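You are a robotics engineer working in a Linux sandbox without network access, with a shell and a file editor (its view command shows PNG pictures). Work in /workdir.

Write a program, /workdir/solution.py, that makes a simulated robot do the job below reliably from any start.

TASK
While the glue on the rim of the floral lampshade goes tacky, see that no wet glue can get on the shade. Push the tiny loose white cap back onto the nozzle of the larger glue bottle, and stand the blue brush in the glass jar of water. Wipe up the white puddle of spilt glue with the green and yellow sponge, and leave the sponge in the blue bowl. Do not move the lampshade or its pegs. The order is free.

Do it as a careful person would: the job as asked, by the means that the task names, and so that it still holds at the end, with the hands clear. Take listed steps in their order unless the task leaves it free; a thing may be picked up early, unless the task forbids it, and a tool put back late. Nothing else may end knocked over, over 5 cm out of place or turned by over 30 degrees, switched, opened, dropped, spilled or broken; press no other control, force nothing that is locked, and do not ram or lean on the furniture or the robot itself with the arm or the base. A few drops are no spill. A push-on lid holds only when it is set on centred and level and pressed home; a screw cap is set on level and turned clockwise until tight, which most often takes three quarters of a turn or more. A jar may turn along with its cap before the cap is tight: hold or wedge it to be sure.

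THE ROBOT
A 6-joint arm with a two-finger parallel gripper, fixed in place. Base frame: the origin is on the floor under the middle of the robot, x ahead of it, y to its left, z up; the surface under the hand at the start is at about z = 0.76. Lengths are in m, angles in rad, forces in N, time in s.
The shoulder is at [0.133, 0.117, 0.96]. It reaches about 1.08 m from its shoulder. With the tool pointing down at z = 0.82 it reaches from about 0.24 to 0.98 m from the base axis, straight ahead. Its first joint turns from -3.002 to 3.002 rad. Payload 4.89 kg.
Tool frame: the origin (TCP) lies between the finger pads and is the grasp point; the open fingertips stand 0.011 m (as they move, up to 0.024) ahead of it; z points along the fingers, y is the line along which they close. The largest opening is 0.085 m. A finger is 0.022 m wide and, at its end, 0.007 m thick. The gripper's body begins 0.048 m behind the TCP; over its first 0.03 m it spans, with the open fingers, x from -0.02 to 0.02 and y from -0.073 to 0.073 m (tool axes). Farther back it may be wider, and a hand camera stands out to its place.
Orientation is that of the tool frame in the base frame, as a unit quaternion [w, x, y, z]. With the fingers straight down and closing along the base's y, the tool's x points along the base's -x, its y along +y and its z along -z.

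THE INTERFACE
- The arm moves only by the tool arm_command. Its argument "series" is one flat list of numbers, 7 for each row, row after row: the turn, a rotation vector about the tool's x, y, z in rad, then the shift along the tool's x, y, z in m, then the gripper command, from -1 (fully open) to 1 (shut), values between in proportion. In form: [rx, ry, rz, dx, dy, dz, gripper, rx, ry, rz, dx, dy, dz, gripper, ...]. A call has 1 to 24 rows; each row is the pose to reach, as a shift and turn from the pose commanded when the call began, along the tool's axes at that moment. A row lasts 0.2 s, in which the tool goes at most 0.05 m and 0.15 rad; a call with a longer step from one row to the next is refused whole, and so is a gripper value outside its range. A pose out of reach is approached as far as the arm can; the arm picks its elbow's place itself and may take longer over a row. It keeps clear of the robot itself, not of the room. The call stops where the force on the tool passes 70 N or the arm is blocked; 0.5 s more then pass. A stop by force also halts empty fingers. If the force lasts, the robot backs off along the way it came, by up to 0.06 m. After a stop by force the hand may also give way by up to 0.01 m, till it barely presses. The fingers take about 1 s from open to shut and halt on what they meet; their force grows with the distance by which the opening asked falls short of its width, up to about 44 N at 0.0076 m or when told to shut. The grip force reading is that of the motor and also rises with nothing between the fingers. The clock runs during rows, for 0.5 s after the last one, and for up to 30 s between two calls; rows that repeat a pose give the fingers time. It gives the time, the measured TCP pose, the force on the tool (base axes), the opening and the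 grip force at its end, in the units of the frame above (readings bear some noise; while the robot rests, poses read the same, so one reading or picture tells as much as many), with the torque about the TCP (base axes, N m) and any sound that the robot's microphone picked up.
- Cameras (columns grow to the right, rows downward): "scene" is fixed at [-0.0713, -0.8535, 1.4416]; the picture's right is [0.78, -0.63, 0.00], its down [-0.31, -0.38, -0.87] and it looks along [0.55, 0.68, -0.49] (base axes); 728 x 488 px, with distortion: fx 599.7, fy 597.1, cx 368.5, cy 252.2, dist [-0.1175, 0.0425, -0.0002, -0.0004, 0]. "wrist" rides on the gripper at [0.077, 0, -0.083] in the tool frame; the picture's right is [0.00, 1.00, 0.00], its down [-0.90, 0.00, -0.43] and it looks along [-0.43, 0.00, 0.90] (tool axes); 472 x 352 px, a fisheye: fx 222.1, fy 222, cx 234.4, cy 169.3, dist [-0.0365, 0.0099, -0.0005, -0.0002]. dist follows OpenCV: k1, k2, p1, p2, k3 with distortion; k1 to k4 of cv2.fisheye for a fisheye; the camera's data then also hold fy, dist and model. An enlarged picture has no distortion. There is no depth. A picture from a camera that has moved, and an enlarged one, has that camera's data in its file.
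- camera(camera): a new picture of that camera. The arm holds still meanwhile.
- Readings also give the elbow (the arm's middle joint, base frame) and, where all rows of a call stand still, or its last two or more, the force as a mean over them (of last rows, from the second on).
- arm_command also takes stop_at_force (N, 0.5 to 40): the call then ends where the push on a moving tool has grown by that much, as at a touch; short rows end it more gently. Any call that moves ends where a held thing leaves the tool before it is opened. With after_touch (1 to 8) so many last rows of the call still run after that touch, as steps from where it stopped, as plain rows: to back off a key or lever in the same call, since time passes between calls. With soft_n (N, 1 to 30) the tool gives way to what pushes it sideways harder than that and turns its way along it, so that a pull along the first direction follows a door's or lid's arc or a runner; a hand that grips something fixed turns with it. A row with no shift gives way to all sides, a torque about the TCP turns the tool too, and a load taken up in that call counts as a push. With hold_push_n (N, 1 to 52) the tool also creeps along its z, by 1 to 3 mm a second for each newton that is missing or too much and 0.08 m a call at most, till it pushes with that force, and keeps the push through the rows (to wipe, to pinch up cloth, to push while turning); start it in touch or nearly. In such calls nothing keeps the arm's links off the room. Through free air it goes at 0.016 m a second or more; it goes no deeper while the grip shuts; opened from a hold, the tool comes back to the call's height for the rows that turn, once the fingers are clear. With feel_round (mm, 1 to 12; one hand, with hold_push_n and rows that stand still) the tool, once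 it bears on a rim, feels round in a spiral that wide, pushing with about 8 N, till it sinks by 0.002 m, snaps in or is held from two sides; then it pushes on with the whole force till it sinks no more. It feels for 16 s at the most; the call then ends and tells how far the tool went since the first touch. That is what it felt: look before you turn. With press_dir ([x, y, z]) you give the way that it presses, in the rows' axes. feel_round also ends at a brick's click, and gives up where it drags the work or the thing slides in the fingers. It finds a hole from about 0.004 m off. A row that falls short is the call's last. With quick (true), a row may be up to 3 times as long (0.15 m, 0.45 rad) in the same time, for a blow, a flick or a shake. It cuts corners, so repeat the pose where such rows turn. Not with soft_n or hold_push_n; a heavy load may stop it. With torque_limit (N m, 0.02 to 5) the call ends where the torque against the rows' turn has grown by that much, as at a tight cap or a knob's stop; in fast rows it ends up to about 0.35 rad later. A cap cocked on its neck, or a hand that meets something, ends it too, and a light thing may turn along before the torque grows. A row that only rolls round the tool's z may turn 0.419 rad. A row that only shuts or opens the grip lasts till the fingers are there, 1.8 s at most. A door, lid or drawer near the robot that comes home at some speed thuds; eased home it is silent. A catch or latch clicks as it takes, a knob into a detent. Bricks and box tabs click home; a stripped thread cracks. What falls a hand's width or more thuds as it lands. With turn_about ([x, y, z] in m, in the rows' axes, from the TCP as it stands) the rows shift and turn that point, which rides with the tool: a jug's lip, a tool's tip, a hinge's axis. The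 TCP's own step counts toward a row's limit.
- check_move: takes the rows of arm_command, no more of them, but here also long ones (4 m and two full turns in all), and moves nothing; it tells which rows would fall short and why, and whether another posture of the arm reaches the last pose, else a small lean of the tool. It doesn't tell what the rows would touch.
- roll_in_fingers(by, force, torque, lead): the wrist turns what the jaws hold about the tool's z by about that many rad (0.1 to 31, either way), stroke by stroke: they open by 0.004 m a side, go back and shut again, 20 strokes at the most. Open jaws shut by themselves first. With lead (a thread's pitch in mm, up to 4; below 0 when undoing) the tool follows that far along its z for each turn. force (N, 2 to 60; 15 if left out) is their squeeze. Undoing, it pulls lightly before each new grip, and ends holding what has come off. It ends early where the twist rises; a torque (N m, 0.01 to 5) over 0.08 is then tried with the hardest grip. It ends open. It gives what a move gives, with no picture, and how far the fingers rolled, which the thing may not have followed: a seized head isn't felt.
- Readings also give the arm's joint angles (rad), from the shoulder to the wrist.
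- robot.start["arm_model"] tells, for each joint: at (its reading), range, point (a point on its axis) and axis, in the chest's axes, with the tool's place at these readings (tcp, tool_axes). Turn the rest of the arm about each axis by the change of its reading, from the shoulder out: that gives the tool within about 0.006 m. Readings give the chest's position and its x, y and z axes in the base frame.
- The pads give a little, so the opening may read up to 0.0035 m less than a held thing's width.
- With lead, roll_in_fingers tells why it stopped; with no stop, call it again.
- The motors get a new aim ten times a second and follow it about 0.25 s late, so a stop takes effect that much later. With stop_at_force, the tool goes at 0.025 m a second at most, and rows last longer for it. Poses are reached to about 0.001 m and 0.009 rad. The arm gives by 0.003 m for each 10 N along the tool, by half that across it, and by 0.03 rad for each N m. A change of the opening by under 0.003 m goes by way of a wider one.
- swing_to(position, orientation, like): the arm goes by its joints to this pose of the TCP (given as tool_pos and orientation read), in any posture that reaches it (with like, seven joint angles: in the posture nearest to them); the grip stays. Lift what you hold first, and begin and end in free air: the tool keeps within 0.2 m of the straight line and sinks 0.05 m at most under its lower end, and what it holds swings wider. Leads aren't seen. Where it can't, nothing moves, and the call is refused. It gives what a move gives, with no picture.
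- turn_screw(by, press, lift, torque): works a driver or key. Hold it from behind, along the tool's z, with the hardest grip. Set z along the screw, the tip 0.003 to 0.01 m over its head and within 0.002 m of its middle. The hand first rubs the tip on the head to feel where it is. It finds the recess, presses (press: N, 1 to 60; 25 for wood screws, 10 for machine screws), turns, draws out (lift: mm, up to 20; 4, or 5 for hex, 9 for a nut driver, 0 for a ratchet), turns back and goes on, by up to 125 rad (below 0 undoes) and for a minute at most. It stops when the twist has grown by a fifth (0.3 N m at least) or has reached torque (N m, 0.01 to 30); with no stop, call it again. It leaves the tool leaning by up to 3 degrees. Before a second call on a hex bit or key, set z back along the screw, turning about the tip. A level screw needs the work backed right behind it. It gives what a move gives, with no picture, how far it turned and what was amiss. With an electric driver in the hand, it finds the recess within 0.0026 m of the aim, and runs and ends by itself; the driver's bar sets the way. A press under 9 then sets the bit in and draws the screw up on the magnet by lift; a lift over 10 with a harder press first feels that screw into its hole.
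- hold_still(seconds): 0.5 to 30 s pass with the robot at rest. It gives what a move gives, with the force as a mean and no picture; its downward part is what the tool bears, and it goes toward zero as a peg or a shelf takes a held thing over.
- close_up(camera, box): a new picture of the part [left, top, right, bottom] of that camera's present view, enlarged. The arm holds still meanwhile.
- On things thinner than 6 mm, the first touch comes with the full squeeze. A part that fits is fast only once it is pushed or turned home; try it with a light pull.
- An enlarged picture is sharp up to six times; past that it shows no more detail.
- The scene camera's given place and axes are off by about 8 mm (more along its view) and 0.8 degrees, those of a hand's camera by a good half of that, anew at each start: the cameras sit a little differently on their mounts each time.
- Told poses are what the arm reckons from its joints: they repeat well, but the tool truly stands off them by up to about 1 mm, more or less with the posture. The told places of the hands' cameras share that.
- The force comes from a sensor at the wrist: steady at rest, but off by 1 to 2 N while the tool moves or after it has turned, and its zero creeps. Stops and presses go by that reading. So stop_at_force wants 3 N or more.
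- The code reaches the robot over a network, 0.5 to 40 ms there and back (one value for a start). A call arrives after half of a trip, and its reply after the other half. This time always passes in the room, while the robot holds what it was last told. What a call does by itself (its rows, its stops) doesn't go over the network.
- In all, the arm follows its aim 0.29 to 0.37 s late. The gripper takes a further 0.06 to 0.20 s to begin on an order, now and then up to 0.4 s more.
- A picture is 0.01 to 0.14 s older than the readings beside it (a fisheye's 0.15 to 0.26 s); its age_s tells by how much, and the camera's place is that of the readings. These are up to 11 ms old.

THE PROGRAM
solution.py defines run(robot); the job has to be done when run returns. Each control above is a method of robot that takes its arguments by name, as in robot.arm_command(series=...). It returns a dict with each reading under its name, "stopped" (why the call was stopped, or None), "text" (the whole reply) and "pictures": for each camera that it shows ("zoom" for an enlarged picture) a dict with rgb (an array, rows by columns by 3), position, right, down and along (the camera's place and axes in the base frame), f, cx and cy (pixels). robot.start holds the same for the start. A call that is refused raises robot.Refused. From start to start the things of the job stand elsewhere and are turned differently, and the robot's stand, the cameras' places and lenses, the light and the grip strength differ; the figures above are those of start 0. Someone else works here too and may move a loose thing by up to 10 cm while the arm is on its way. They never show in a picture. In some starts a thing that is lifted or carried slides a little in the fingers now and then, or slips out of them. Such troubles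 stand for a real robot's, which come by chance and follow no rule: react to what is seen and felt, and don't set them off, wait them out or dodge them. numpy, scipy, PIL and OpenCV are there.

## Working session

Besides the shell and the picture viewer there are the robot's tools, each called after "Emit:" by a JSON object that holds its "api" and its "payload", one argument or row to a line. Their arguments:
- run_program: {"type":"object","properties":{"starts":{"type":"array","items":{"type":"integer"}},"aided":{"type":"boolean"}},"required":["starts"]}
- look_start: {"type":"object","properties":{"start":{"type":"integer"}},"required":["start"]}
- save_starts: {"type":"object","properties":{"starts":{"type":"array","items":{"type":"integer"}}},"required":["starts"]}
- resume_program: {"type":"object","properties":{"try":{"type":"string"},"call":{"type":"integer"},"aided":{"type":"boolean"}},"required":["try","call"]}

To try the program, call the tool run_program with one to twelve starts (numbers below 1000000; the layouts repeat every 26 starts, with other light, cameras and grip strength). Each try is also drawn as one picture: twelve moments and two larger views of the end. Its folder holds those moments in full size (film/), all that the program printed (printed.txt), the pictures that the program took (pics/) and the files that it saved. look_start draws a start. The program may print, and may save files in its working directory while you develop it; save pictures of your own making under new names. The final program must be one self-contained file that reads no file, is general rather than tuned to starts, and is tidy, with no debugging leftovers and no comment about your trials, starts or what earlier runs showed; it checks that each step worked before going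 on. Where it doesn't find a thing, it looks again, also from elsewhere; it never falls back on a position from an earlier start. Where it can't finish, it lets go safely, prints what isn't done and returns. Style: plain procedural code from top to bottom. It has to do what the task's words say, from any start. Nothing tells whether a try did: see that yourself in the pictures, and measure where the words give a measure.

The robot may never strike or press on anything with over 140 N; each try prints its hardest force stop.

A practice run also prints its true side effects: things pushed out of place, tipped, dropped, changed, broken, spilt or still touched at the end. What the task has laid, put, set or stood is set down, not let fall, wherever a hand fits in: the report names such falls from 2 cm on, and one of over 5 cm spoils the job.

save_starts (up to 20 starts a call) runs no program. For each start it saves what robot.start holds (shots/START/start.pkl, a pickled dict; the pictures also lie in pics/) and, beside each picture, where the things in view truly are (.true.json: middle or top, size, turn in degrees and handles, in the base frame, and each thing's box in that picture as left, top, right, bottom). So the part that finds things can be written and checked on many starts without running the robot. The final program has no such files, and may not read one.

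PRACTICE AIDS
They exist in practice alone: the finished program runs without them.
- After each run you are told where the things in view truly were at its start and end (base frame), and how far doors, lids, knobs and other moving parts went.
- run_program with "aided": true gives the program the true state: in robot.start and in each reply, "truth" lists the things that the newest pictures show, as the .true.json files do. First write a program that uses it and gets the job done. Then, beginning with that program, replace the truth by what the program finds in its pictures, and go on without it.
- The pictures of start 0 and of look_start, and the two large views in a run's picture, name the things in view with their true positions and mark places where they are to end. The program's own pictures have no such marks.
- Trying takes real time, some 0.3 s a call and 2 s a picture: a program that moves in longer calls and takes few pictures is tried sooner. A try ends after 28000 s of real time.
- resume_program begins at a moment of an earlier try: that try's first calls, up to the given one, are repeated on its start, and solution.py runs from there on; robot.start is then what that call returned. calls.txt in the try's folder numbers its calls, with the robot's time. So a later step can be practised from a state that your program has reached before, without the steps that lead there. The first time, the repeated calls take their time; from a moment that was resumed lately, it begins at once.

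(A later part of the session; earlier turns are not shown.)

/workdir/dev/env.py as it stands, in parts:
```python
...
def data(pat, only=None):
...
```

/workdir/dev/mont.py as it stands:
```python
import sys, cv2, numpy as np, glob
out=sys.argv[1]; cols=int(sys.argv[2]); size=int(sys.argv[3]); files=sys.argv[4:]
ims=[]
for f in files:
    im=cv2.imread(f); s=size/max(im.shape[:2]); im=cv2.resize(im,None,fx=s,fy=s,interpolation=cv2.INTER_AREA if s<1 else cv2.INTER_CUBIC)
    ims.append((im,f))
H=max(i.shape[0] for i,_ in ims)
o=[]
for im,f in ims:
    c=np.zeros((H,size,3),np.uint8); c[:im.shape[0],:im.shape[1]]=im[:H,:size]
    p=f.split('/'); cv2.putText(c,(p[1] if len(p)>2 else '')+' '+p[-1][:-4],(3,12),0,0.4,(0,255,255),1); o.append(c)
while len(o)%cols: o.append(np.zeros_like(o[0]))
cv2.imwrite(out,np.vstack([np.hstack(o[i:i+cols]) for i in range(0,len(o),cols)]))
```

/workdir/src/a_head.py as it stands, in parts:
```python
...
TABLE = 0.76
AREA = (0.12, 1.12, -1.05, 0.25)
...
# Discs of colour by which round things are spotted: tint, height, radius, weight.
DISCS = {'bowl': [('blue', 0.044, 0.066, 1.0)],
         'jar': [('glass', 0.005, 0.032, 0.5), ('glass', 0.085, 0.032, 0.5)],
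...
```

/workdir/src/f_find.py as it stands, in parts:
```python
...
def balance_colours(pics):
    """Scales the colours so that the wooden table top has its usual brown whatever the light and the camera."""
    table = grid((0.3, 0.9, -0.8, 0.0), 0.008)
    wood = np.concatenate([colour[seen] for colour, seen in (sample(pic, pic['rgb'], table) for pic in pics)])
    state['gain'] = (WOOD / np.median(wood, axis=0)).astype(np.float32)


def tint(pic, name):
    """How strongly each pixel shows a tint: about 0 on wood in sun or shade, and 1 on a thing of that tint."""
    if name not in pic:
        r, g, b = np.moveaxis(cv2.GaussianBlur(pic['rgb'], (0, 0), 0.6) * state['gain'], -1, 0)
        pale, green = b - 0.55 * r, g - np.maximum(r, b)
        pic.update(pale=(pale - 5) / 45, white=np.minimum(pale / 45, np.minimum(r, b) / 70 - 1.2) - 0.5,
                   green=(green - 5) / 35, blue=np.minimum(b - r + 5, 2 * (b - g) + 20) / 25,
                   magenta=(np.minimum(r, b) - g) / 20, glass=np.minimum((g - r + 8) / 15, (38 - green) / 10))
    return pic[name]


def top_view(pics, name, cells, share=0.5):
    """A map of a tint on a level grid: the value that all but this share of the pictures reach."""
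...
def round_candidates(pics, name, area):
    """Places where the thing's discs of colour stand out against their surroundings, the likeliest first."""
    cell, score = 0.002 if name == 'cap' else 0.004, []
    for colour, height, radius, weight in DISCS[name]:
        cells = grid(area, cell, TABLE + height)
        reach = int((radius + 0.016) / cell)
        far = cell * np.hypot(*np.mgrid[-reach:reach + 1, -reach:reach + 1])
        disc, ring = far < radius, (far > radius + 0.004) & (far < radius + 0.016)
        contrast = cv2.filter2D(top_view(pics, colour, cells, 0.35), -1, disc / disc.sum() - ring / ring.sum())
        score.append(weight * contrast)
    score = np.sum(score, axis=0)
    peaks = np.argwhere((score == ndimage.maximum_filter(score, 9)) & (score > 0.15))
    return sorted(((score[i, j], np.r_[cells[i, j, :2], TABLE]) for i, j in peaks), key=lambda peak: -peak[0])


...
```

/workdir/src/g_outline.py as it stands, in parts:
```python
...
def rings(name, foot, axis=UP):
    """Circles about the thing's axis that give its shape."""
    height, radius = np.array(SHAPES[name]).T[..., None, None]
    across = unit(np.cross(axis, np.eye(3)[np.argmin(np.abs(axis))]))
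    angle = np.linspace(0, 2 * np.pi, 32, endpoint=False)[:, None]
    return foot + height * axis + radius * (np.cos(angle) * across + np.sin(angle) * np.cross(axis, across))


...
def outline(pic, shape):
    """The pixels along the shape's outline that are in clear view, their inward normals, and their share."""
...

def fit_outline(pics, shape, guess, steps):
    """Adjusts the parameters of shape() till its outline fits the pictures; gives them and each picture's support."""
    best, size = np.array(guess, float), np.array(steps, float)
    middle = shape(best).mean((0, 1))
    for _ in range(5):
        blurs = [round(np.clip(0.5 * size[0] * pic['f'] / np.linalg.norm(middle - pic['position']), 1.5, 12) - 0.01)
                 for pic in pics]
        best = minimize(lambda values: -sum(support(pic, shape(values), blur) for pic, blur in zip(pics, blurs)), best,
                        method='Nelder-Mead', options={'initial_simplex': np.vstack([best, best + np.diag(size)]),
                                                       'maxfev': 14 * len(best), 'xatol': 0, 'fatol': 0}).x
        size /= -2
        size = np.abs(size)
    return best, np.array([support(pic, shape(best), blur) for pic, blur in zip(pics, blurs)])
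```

View /workdir/dev/m.png

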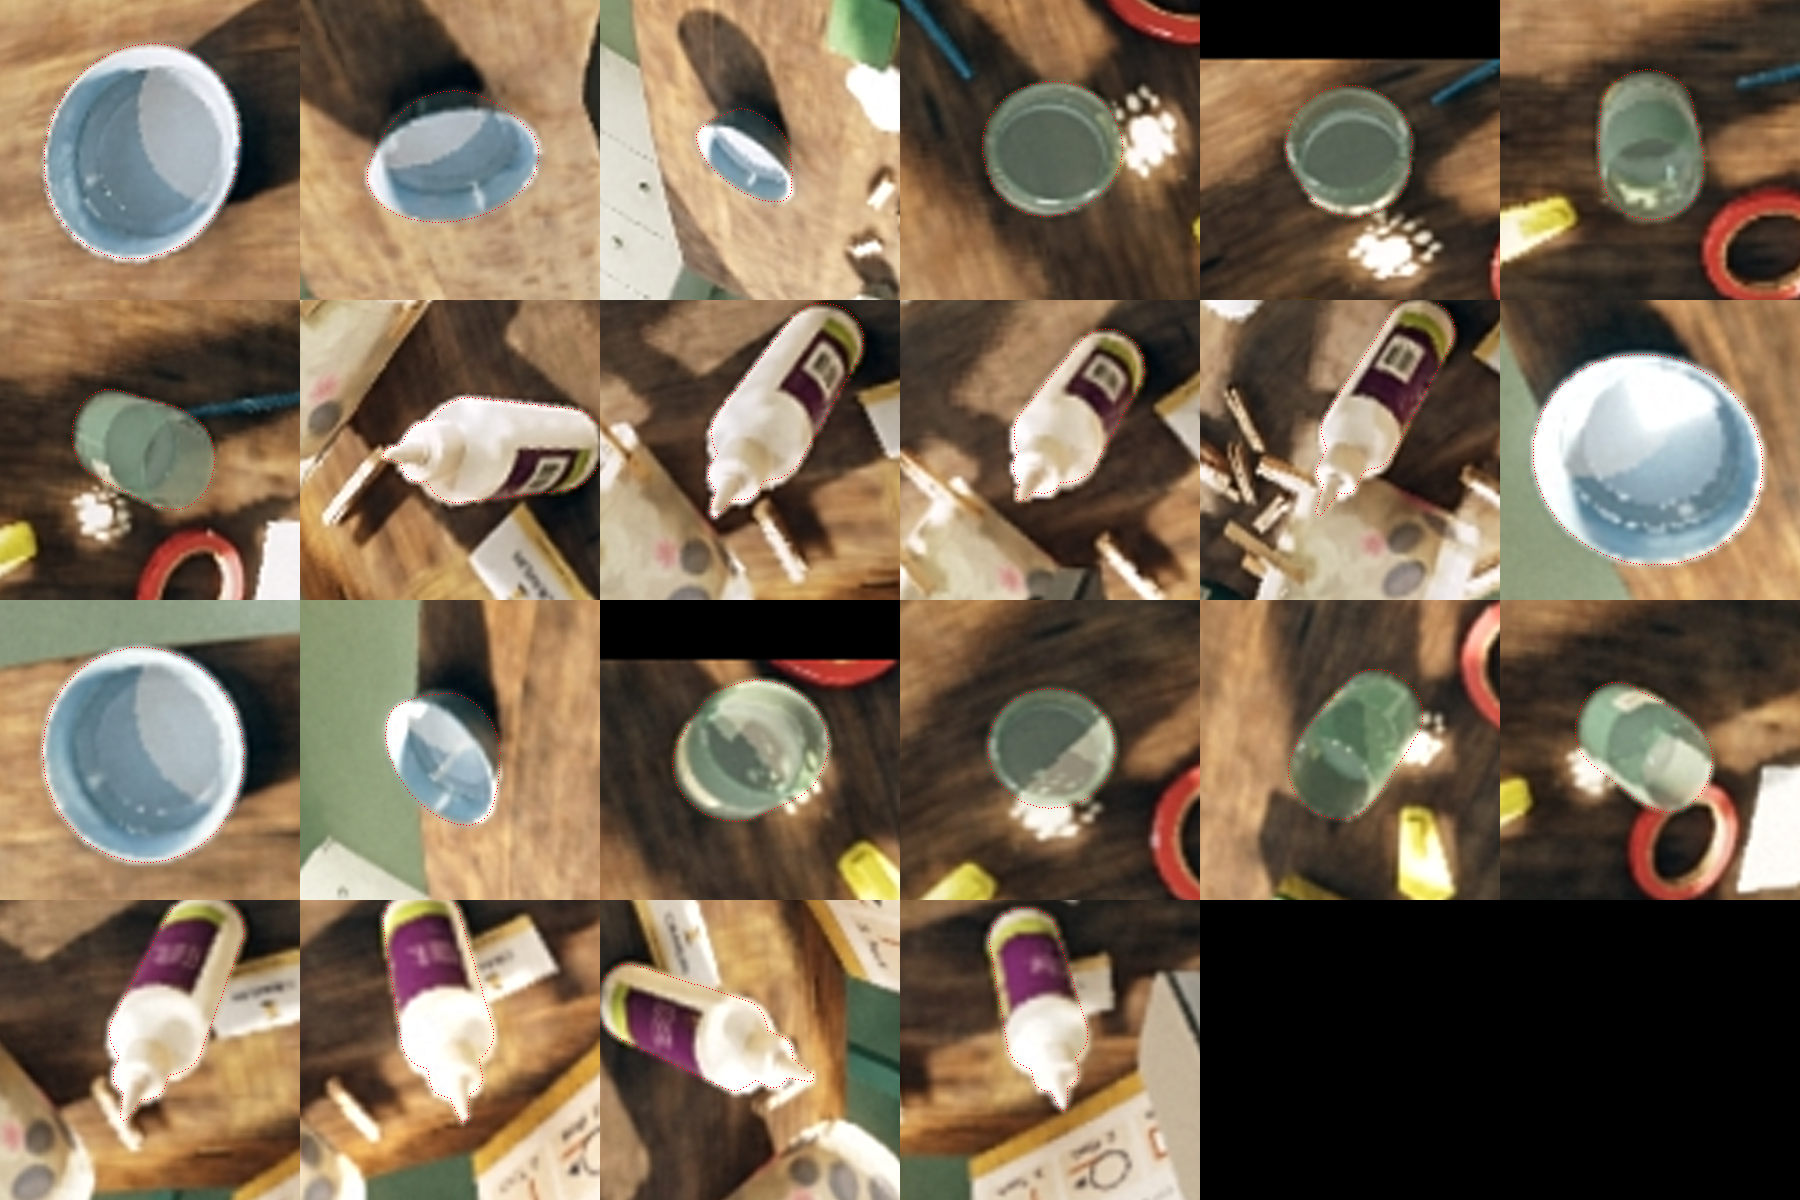

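```bash
cd /workdir; python3 - <<'EOF'
s=open('/workdir/src/f_find.py').read()
s=s.replace("""        pale, green = b - 0.55 * r, g - np.maximum(r, b)
        pic.update(pale=(pale - 5) / 45, white=np.minimum(pale / 45, np.minimum(r, b) / 70 - 1.2) - 0.5,
                   green=(green - 5) / 35, blue=np.minimum(b - r + 5, 2 * (b - g) + 20) / 25,
                   magenta=(np.minimum(r, b) - g) / 20, glass=np.minimum((g - r + 8) / 15, (38 - green) / 10))
""","""        pale, green, unclipped = b - 0.55 * r, g - np.maximum(r, b), pic['rgb'].min(axis=2) < 215
        pic.update(pale=(pale - 5) / 45, white=np.minimum(pale / 45, np.minimum(r, b) / 70 - 1.2) - 0.5,
                   green=(green - 5) / 35, magenta=unclipped * (np.minimum(r, b) - g) / 20,
                   blue=unclipped * np.minimum(b - r + 5, 2 * (b - g) + 20) / 25,
                   glass=unclipped * np.min([(g - r + 8) / 15, (38 - green) / 10, (g - 40) / 25], axis=0))
""")
s=s.replace("""        contrast = cv2.filter2D(top_view(pics, colour, cells, 0.35), -1, disc / disc.sum() - ring / ring.sum())
        score.append(weight * contrast)
""","""        view = top_view(pics, colour, cells, 0.35)
        around = cv2.filter2D(view, -1, ring / ring.sum())
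        if name == 'cap':
            around = (around + cv2.dilate(view, ring.astype(np.uint8))) / 2
        score.append(weight * (cv2.filter2D(view, -1, disc / disc.sum()) - around))
""")
open('/workdir/src/f_find.py','w').write(s)
s=open('/workdir/src/a_head.py').read()
s=s.replace("'bowl': [('blue', 0.044, 0.066, 1.0)]","'bowl': [('blue', 0.044, 0.066, 0.4), ('pale', 0.044, 0.066, 0.6)]")
open('/workdir/src/a_head.py','w').write(s)
s=open('/workdir/src/g_outline.py').read()
s=s.replace("""        size /= -2
        size = np.abs(size)
""","""        size /= 2
""").replace("def fit_outline(pics, shape, guess, steps):","def fit_outline(pics, shape, guess, steps, rounds):").replace("range(5)","range(rounds)")
s+='''def spot_round(pics, name, area):
    """Likely places of a round thing, judged by colour and outline in several pictures, the likeliest first."""
    found = []
    for colour, foot in round_candidates(pics, name, area)[:5]:
        views = [pic for pic in pics if outline(pic, rings(name, foot))[2] > 0.8]
        views = sorted(views, key=lambda pic: np.linalg.norm(pic['position'] - foot))[:8]
        if views:
            place, fits = fit_outline(views[::1 + len(views) // 5], lambda xy: rings(name, np.r_[xy, TABLE]), foot[:2], (0.005, 0.005), 2)
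            found.append((colour * fits.mean(), np.r_[place, TABLE], colour, fits.mean()))
    return sorted(found, key=lambda one: -one[0])


'''
open('/workdir/src/g_outline.py','w').write(s)
EOF
cat > dev/t5.py <<'EOF'
exec(open('dev/env.py').read())
N={'bowl':'water bowl','jar':'brush jar','bottle':'large glue bottle','cap':'nozzle cap'}
import itertools
for s,d in itertools.chain(data('runs/013_*'),data('runs/012_*',[10,12,20,24,28,43])):
    P=d['pics']; T=d['truth']; balance_colours(P); t=time.time()
    o=[]
    for n,tn in N.items():
        c=spot_round(P,n,AREA); tr=np.array(T[tn]['centre'][:2])
        e=[np.linalg.norm(p[1][:2]-tr) for p in c]; k=int(np.argmin(e))
        oth=[x for i,x in enumerate(c) if e[i]>0.03]
        o.append('%s #%d %.2f*%.2f e%.1f | %s'%(n,k,*c[k][2:],e[k]*1000,('%.2f*%.2f@%.2f,%.2f'%(*oth[0][2:],*oth[0][1][:2])) if oth else '-'))
    print(s,' ; '.join(o),'%.1fs'%(time.time()-t))
EOF
python3 dev/t5.py 2>&1 | grep -v calibrated
```

```text
1 bowl #0 0.79*0.92 e0.5 | 0.35*0.39@0.84,-1.08 ; jar #0 0.71*0.72 e1.2 | 0.42*0.34@0.43,-0.48 ; bottle #0 0.49*0.52 e0.9 | 0.28*0.34@0.42,-0.47 ; cap #0 0.64*0.80 e0.4 | 0.40*0.66@0.63,-0.75 10.0s
4 bowl #0 0.82*0.86 e1.5 | 0.51*0.31@0.63,0.25 ; jar #0 0.96*0.68 e1.2 | 0.40*0.34@0.47,-0.82 ; bottle #0 0.50*0.75 e2.7 | 0.27*0.44@0.85,-0.85 ; cap #0 0.61*0.82 e1.2 | 0.40*0.67@0.63,-0.80 9.6s
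5 bowl #0 0.82*0.92 e1.1 | 0.37*0.36@0.66,0.05 ; jar #0 0.79*0.69 e0.5 | 0.38*0.42@0.47,-0.57 ; bottle #0 0.47*0.61 e1.0 | 0.31*0.32@0.66,-0.03 ; cap #0 0.60*0.81 e1.9 | 0.42*0.72@0.44,-0.37 9.6s
8 bowl #0 0.84*0.93 e0.6 | 0.37*0.35@0.66,-0.04 ; jar #0 0.85*0.76 e0.5 | 0.43*0.40@0.41,-0.43 ; bottle #0 0.41*0.59 e0.7 | 0.32*0.33@0.42,-0.42 ; cap #0 0.59*0.79 e1.6 | 0.39*0.76@0.43,-0.26 9.1s
25 bowl #0 0.75*0.91 e1.0 | 0.52*0.33@0.67,0.26 ; jar #0 0.81*0.66 e0.2 | 0.56*0.29@0.28,-0.13 ; bottle #0 0.48*0.65 e1.3 | 0.37*0.33@0.67,-0.13 ; cap #0 0.56*0.82 e1.1 | 0.38*0.64@0.68,-0.80 9.0s
48 bowl #0 0.79*0.90 e0.8 | 0.36*0.38@0.83,-1.07 ; jar #0 0.73*0.57 e2.0 | 0.36*0.28@0.45,-0.61 ; bottle #0 0.46*0.64 e2.4 | 0.28*0.33@0.59,0.19 ; cap #0 0.59*0.79 e2.3 | 0.52*0.67@0.63,-0.39 9.6s
10 bowl #0 0.81*0.83 e0.9 | 0.58*0.33@0.62,0.26 ; jar #0 0.87*0.74 e1.4 | 0.41*0.38@0.31,-0.76 ; bottle #0 0.48*0.67 e1.0 | 0.27*0.39@0.84,-0.34 ; cap #0 0.60*0.74 e1.1 | 0.39*0.66@0.63,-0.80 6.0s
12 bowl #0 0.83*0.87 e1.1 | 0.33*0.33@0.63,-0.00 ; jar #0 0.95*0.70 e0.5 | 0.42*0.35@0.42,-0.72 ; bottle #0 0.48*0.60 e0.9 | 0.45*0.29@0.63,-0.08 ; cap #0 0.74*0.77 e1.4 | 0.41*0.69@0.33,-0.43 6.6s
20 bowl #0 0.90*0.95 e0.7 | 0.34*0.37@0.63,-0.00 ; jar #0 0.90*0.69 e0.9 | 0.40*0.36@0.44,-0.45 ; bottle #0 0.44*0.68 e0.8 | 0.47*0.33@0.63,-0.07 ; cap #0 0.76*0.81 e1.1 | 0.41*0.73@0.49,-0.38 6.5s
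24 bowl #0 0.81*0.89 e0.6 | 0.54*0.33@0.57,0.26 ; jar #0 0.87*0.67 e0.9 | 0.39*0.38@0.30,-0.79 ; bottle #0 0.47*0.63 e1.5 | 0.32*0.28@0.59,-0.13 ; cap #0 0.65*0.79 e1.3 | 0.42*0.80@0.32,-0.32 6.2s
28 bowl #0 0.83*0.86 e1.9 | 0.56*0.35@0.67,0.26 ; jar #0 0.93*0.59 e0.6 | 0.47*0.31@0.41,-0.69 ; bottle #0 0.44*0.55 e2.2 | 0.31*0.42@0.89,-0.35 ; cap #0 0.59*0.75 e1.6 | 0.38*0.68@0.98,-0.63 6.6s
43 bowl #0 0.85*0.84 e1.9 | 0.35*0.33@0.67,0.06 ; jar #0 0.83*0.66 e1.2 | 0.40*0.33@0.44,-0.72 ; bottle #0 0.49*0.59 e1.9 | 0.46*0.31@0.66,-0.03 ; cap #0 0.68*0.82 e1.6 | 0.40*0.69@0.38,-0.12 6.3s
```

```bash
cd /workdir
ls runs/007_start0 runs/007_start0/pics | tr '\n' ' '; for r in 007 009; do f=$(ls runs/${r}_start0/*.py 2>/dev/null | head -1); [ -n "$f" ] && sed -n '/^def run/,$p' $f; done; cat runs/011_start52/calls.txt | cut -c1-220 | tail -12
```

```text
runs/007_start0: calls.txt film film.png pics printed.txt solution.py  runs/007_start0/pics: 000_scene.json 000_scene.png 000_wrist.json 000_wrist.png 029_wrist.json 029_wrist.png 030_zoom.json 030_zoom.png 039_wrist.json 039_wrist.png 040_zoom.json 040_zoom.png 049_wrist.json 049_wrist.png 050_zoom.json 050_zoom.png 058_wrist.json 058_wrist.png 061_wrist.json 061_wrist.png 062_zoom.json 062_zoom.png 070_wrist.json 070_wrist.png 073_wrist.json 073_wrist.png 074_zoom.json 074_zoom.png 082_wrist.json 082_wrist.png 085_wrist.json 085_wrist.png 086_zoom.json 086_zoom.png def run(robot):
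    note(robot.start); S['g'] = -1; sync()
    sp = np.array([0.57, -0.48, 0.76]); pud = np.array([0.604, -0.596, 0.76])
    for a in (0, 0.5, 1.0, 1.3, 1.6, 1.9, 1.0, 0, -1, -2, -2.5, -3, -3.3, -3.6, -2.5):
        r = move(robot, sp + [0, 0, 0.3], down(a)); print(a, r['joint angles'][-1], r['contact_force'], r['wrist_torque'])
    R = down(-np.pi / 2)
    move(robot, sp + [0, 0, 0.25], R)
    show('pre', move(robot, sp + [0, 0, 0.032], R))
    show('grip', grip(robot, opening(0.045)))
    show('lift', move(robot, sp + [0, 0, 0.14]))
    move(robot, sp + [0, 0, 0.14], down(0))
    peek(robot, pud)
    for k in range(2):
        move(robot, pud + [0, 0.0, 0.12])
        move(robot, pud + [0, 0.0, 0.055])
        r = show('touch', move(robot, pud + [0, 0.0, 0.02], stop_at_force=5, step=0.004))
        show('hold', note(robot.hold_still(seconds=4)))
        peek(robot, pud)
    for k in range(3):
        move(robot, pud + [0, 0.0, 0.12])
        move(robot, pud + [0, 0.0, 0.055])
        r = show('touch', move(robot, pud + [0, 0.0, 0.02], stop_at_force=5, step=0.004))
        z = S['p'][2]
        r = show('wipe', move(robot, [pud[0], pud[1] - 0.04, z], step=0.004, hold_push_n=6))
        r = show('wipe', move(robot, [pud[0], pud[1] + 0.04, S['p'][2]], step=0.004, hold_push_n=6))
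        robot.camera(camera='wrist')
        peek(robot, pud)
def run(robot):
    setup(robot)
    t = truth(robot.start, 'glue brush'); a = np.radians(t['yaw']); b = np.array([np.cos(a), np.sin(a), 0])
    al = np.radians(40); c, s = np.cos(al), np.sin(al)
    yaw = a - np.pi
    R = frame(yaw, al)
    G = np.array(t['centre']) - 0.035 * b; G[2] = 0.76
    tcp = G - R @ [-0.011, 0, 0.0235]
    move(robot, tcp + [0, 0, 0.2], yaw, 0, g=opening(0.03))
    r = show('above', move(robot, tcp + [0, 0, 0.1], yaw, al)); print(r['joint angles'], inverse(tcp + [0, 0, 0.1], yaw, al))
    robot.camera(camera='wrist')
    show('near', move(robot, tcp + [0, 0, 0.012]))
    r = show('touch', move(robot, tcp + [0, 0, -0.006], step=0.002, stop_at_force=4)); print(tcp)
    show('back', move(robot, S['p'] + [0, 0, 0.001]))
    show('grip', grip(robot, 1))
    robot.camera(camera='wrist')
    show('lift', move(robot, tcp + [0, 0, 0.1]))
    r = robot.camera(camera='wrist'); print(brief(truth(r, 'glue brush')))
    show('lift', move(robot, tcp + [0, 0, 0.22]))
    jar = np.array([0.56, -0.27, 0.76])
    y2, t2 = -0.3, al - np.pi / 2
    R2 = frame(y2, t2)
    tip = np.array([-0.011, 0, 0.0235]) + 0.004 * np.array([s, 0, -c]) + 0.1275 * np.array([c, 0, s])
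    r = show('turn', move(robot, jar + [-0.08, 0.03, 0.13] - R2 @ tip, y2, t2)); print(r['joint angles'], inverse(S['cp'], y2, t2))
    r = robot.camera(camera='wrist'); print(brief(truth(r, 'glue brush')))
    show('over', move(robot, jar + [0, 0, 0.12] - R2 @ tip))
    r = robot.camera(camera='wrist'); print(brief(truth(r, 'glue brush')))
    zoom(robot, r['pictures']['wrist'], jar + [0, 0, 0.11], 50)
    show('in', move(robot, jar + [0, 0, 0.02] - R2 @ tip))
    for dz in (0.012, 0.009, 0.006, 0.003, 0, -0.003):
        r = show('in %f' % dz, move(robot, jar + [0, 0, dz] - R2 @ tip))
    r = robot.camera(camera='wrist'); print(brief(truth(r, 'glue brush')))
    show('open', grip(robot, opening(0.03)))
    show('away', move(robot, S['cp'] - 0.08 * R2[:, 2]))
    robot.hold_still(seconds=2)
    r = robot.camera(camera='wrist'); print(brief(truth(r, 'glue brush')))
    zoom(robot, r['pictures']['wrist'], jar + [0, 0, 0.09], 90)
2 4.8 s arm_command
3 6.3 s arm_command
4 7.7 s arm_command
5 8.6 s arm_command
6 8.6 s camera
7 9.5 s arm_command
8 9.5 s camera
9 10.3 s arm_command
10 10.3 s camera
11 11.4 s arm_command
12 11.4 s camera
13 11.4 s close_up
```

```bash
cd /workdir; python3 dev/mont.py dev/m.png 6 300 $(ls runs/007_start0/pics/*zoom*.png) $(ls runs/005_start0/pics/*zoom*.png | head -6); cat runs/007_start0/printed.txt | tail -16 | cut -c1-170; sed -n '/^def run/,$p' runs/011_start52/solution.py; cat runs/011_start52/printed.txt | cut -c1-250
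```

```text
pre t 30.1 [0.5698, -0.4799, 0.7919] F [-6.9, -0.1, -5.5] T [-0.02, -0.99, 0.04] w 0.0853 gf 0.1  
grip t 31.6 [0.5699, -0.4801, 0.7941] F [-7.0, -0.1, -1.9] T [0.02, -1.03, 0.02] w 0.0468 gf 7.0  
lift t 32.8 [0.5697, -0.48, 0.9] F [-7.0, -0.4, -6.4] T [0.02, -1.0, 0.04] w 0.0463 gf 5.0  
touch t 43.0 [0.6044, -0.596, 0.7951] F [-0.7, 0.4, 2.8] T [-0.01, -0.04, 0.0] w 0.0468 gf 6.4 stopped in row 8: the force on the tool  
hold t 47.5 [0.6045, -0.5961, 0.7952] F [-0.7, 0.3, 2.6] T [0.01, -0.04, -0.01] w 0.0468 gf 6.8  
touch t 54.4 [0.6033, -0.5962, 0.7954] F [-0.3, 0.2, 2.6] T [-0.02, -0.05, -0.01] w 0.0468 gf 6.3 stopped in row 8: the force on the tool  
hold t 58.9 [0.6033, -0.5963, 0.7955] F [-0.2, 0.4, 2.7] T [-0.05, -0.03, -0.02] w 0.0468 gf 6.3  
touch t 65.8 [0.6045, -0.5962, 0.7952] F [0.0, 0.1, 2.7] T [0.0, 0.04, 0.01] w 0.0468 gf 6.0 stopped in row 8: the force on the tool  
wipe t 68.4 [0.604, -0.6345, 0.7918] F [0.7, 3.9, 4.9] T [0.02, 0.08, -0.01] w 0.0468 gf 6.7  
wipe t 73.1 [0.6035, -0.5586, 0.7901] F [0.3, -4.4, 6.0] T [-0.1, 0.03, 0.0] w 0.0468 gf 6.8  
touch t 79.8 [0.6045, -0.5946, 0.7953] F [-0.5, -0.1, 2.0] T [0.02, -0.03, -0.03] w 0.0468 gf 5.8 stopped in row 7: the force on the tool  
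wipe t 82.7 [0.6047, -0.6352, 0.7917] F [0.3, 3.6, 5.3] T [0.08, 0.04, 0.0] w 0.0468 gf 6.1  
wipe t 87.4 [0.603, -0.5587, 0.7906] F [0.3, -4.4, 5.7] T [-0.01, 0.05, -0.02] w 0.0468 gf 7.0  
touch t 94.1 [0.6043, -0.5943, 0.7957] F [-0.6, 0.1, 2.2] T [0.02, -0.04, -0.02] w 0.0468 gf 6.2 stopped in row 7: the force on the tool  
wipe t 96.9 [0.6047, -0.6343, 0.7921] F [-0.1, 3.4, 4.8] T [0.05, -0.02, -0.01] w 0.0468 gf 6.3  
wipe t 101.6 [0.603, -0.5593, 0.7907] F [-0.5, -4.1, 5.4] T [-0.08, -0.06, -0.02] w 0.0468 gf 7.0  
def run(robot):
    print(robot.start.keys())
    note(robot.start); S['yaw'] = 0; S['g'] = 1; sync()
    show('start', robot.start)
    for k in range(2):
        for dz in (0.005, 0.01, 0.02, 0.05):
            r = show('lift', move(robot, S['cp'] + [0, 0, dz]))
            r = robot.camera(camera='wrist'); print(brief(truth(r, 'nozzle cap')))
        zoom(robot, r['pictures']['wrist'], S['p'] + [0, 0, -0.013], 40)
        if S['r']['grip_width'] > 0.01: break
        grip(robot, opening(0.04))
        move(robot, [0.7, -0.45, 0.788], step=0.02)
        show('grip', grip(robot, 1))
dict_keys(['stopped', 'text', 't', 'tool_pos', 'orientation', 'contact_force', 'mean force', 'wrist_torque', 'grip_width', 'gripper_force', 'joint angles', 'elbow', "joints allow a turn about the tool's z of", 'chest position', 'chest axes', 'truth',
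start t 7.7 [0.7, -0.4505, 0.788] F [0.8, 0.7, 0.3] w 0.0148 gf 30.1  
lift t 8.6 [0.7001, -0.4506, 0.7929] F [0.7, 0.9, -0.6] w 0.0148 gf 29.8  
{'centre': [0.7, -0.45, 0.78], 'tilt': 0}
lift t 9.5 [0.6999, -0.4504, 0.8023] F [0.6, 0.3, -1.1] w 0.0148 gf 28.7  
{'centre': [0.7, -0.45, 0.789], 'tilt': 0}
lift t 10.3 [0.6997, -0.4503, 0.8229] F [0.4, 0.6, -0.5] w 0.0148 gf 29.8  
{'centre': [0.7, -0.45, 0.81], 'tilt': 0}
lift t 11.4 [0.7002, -0.4506, 0.8731] F [0.6, 0.3, 0.0] w 0.0148 gf 30.0  
{'centre': [0.7, -0.45, 0.86], 'tilt': 0}
```

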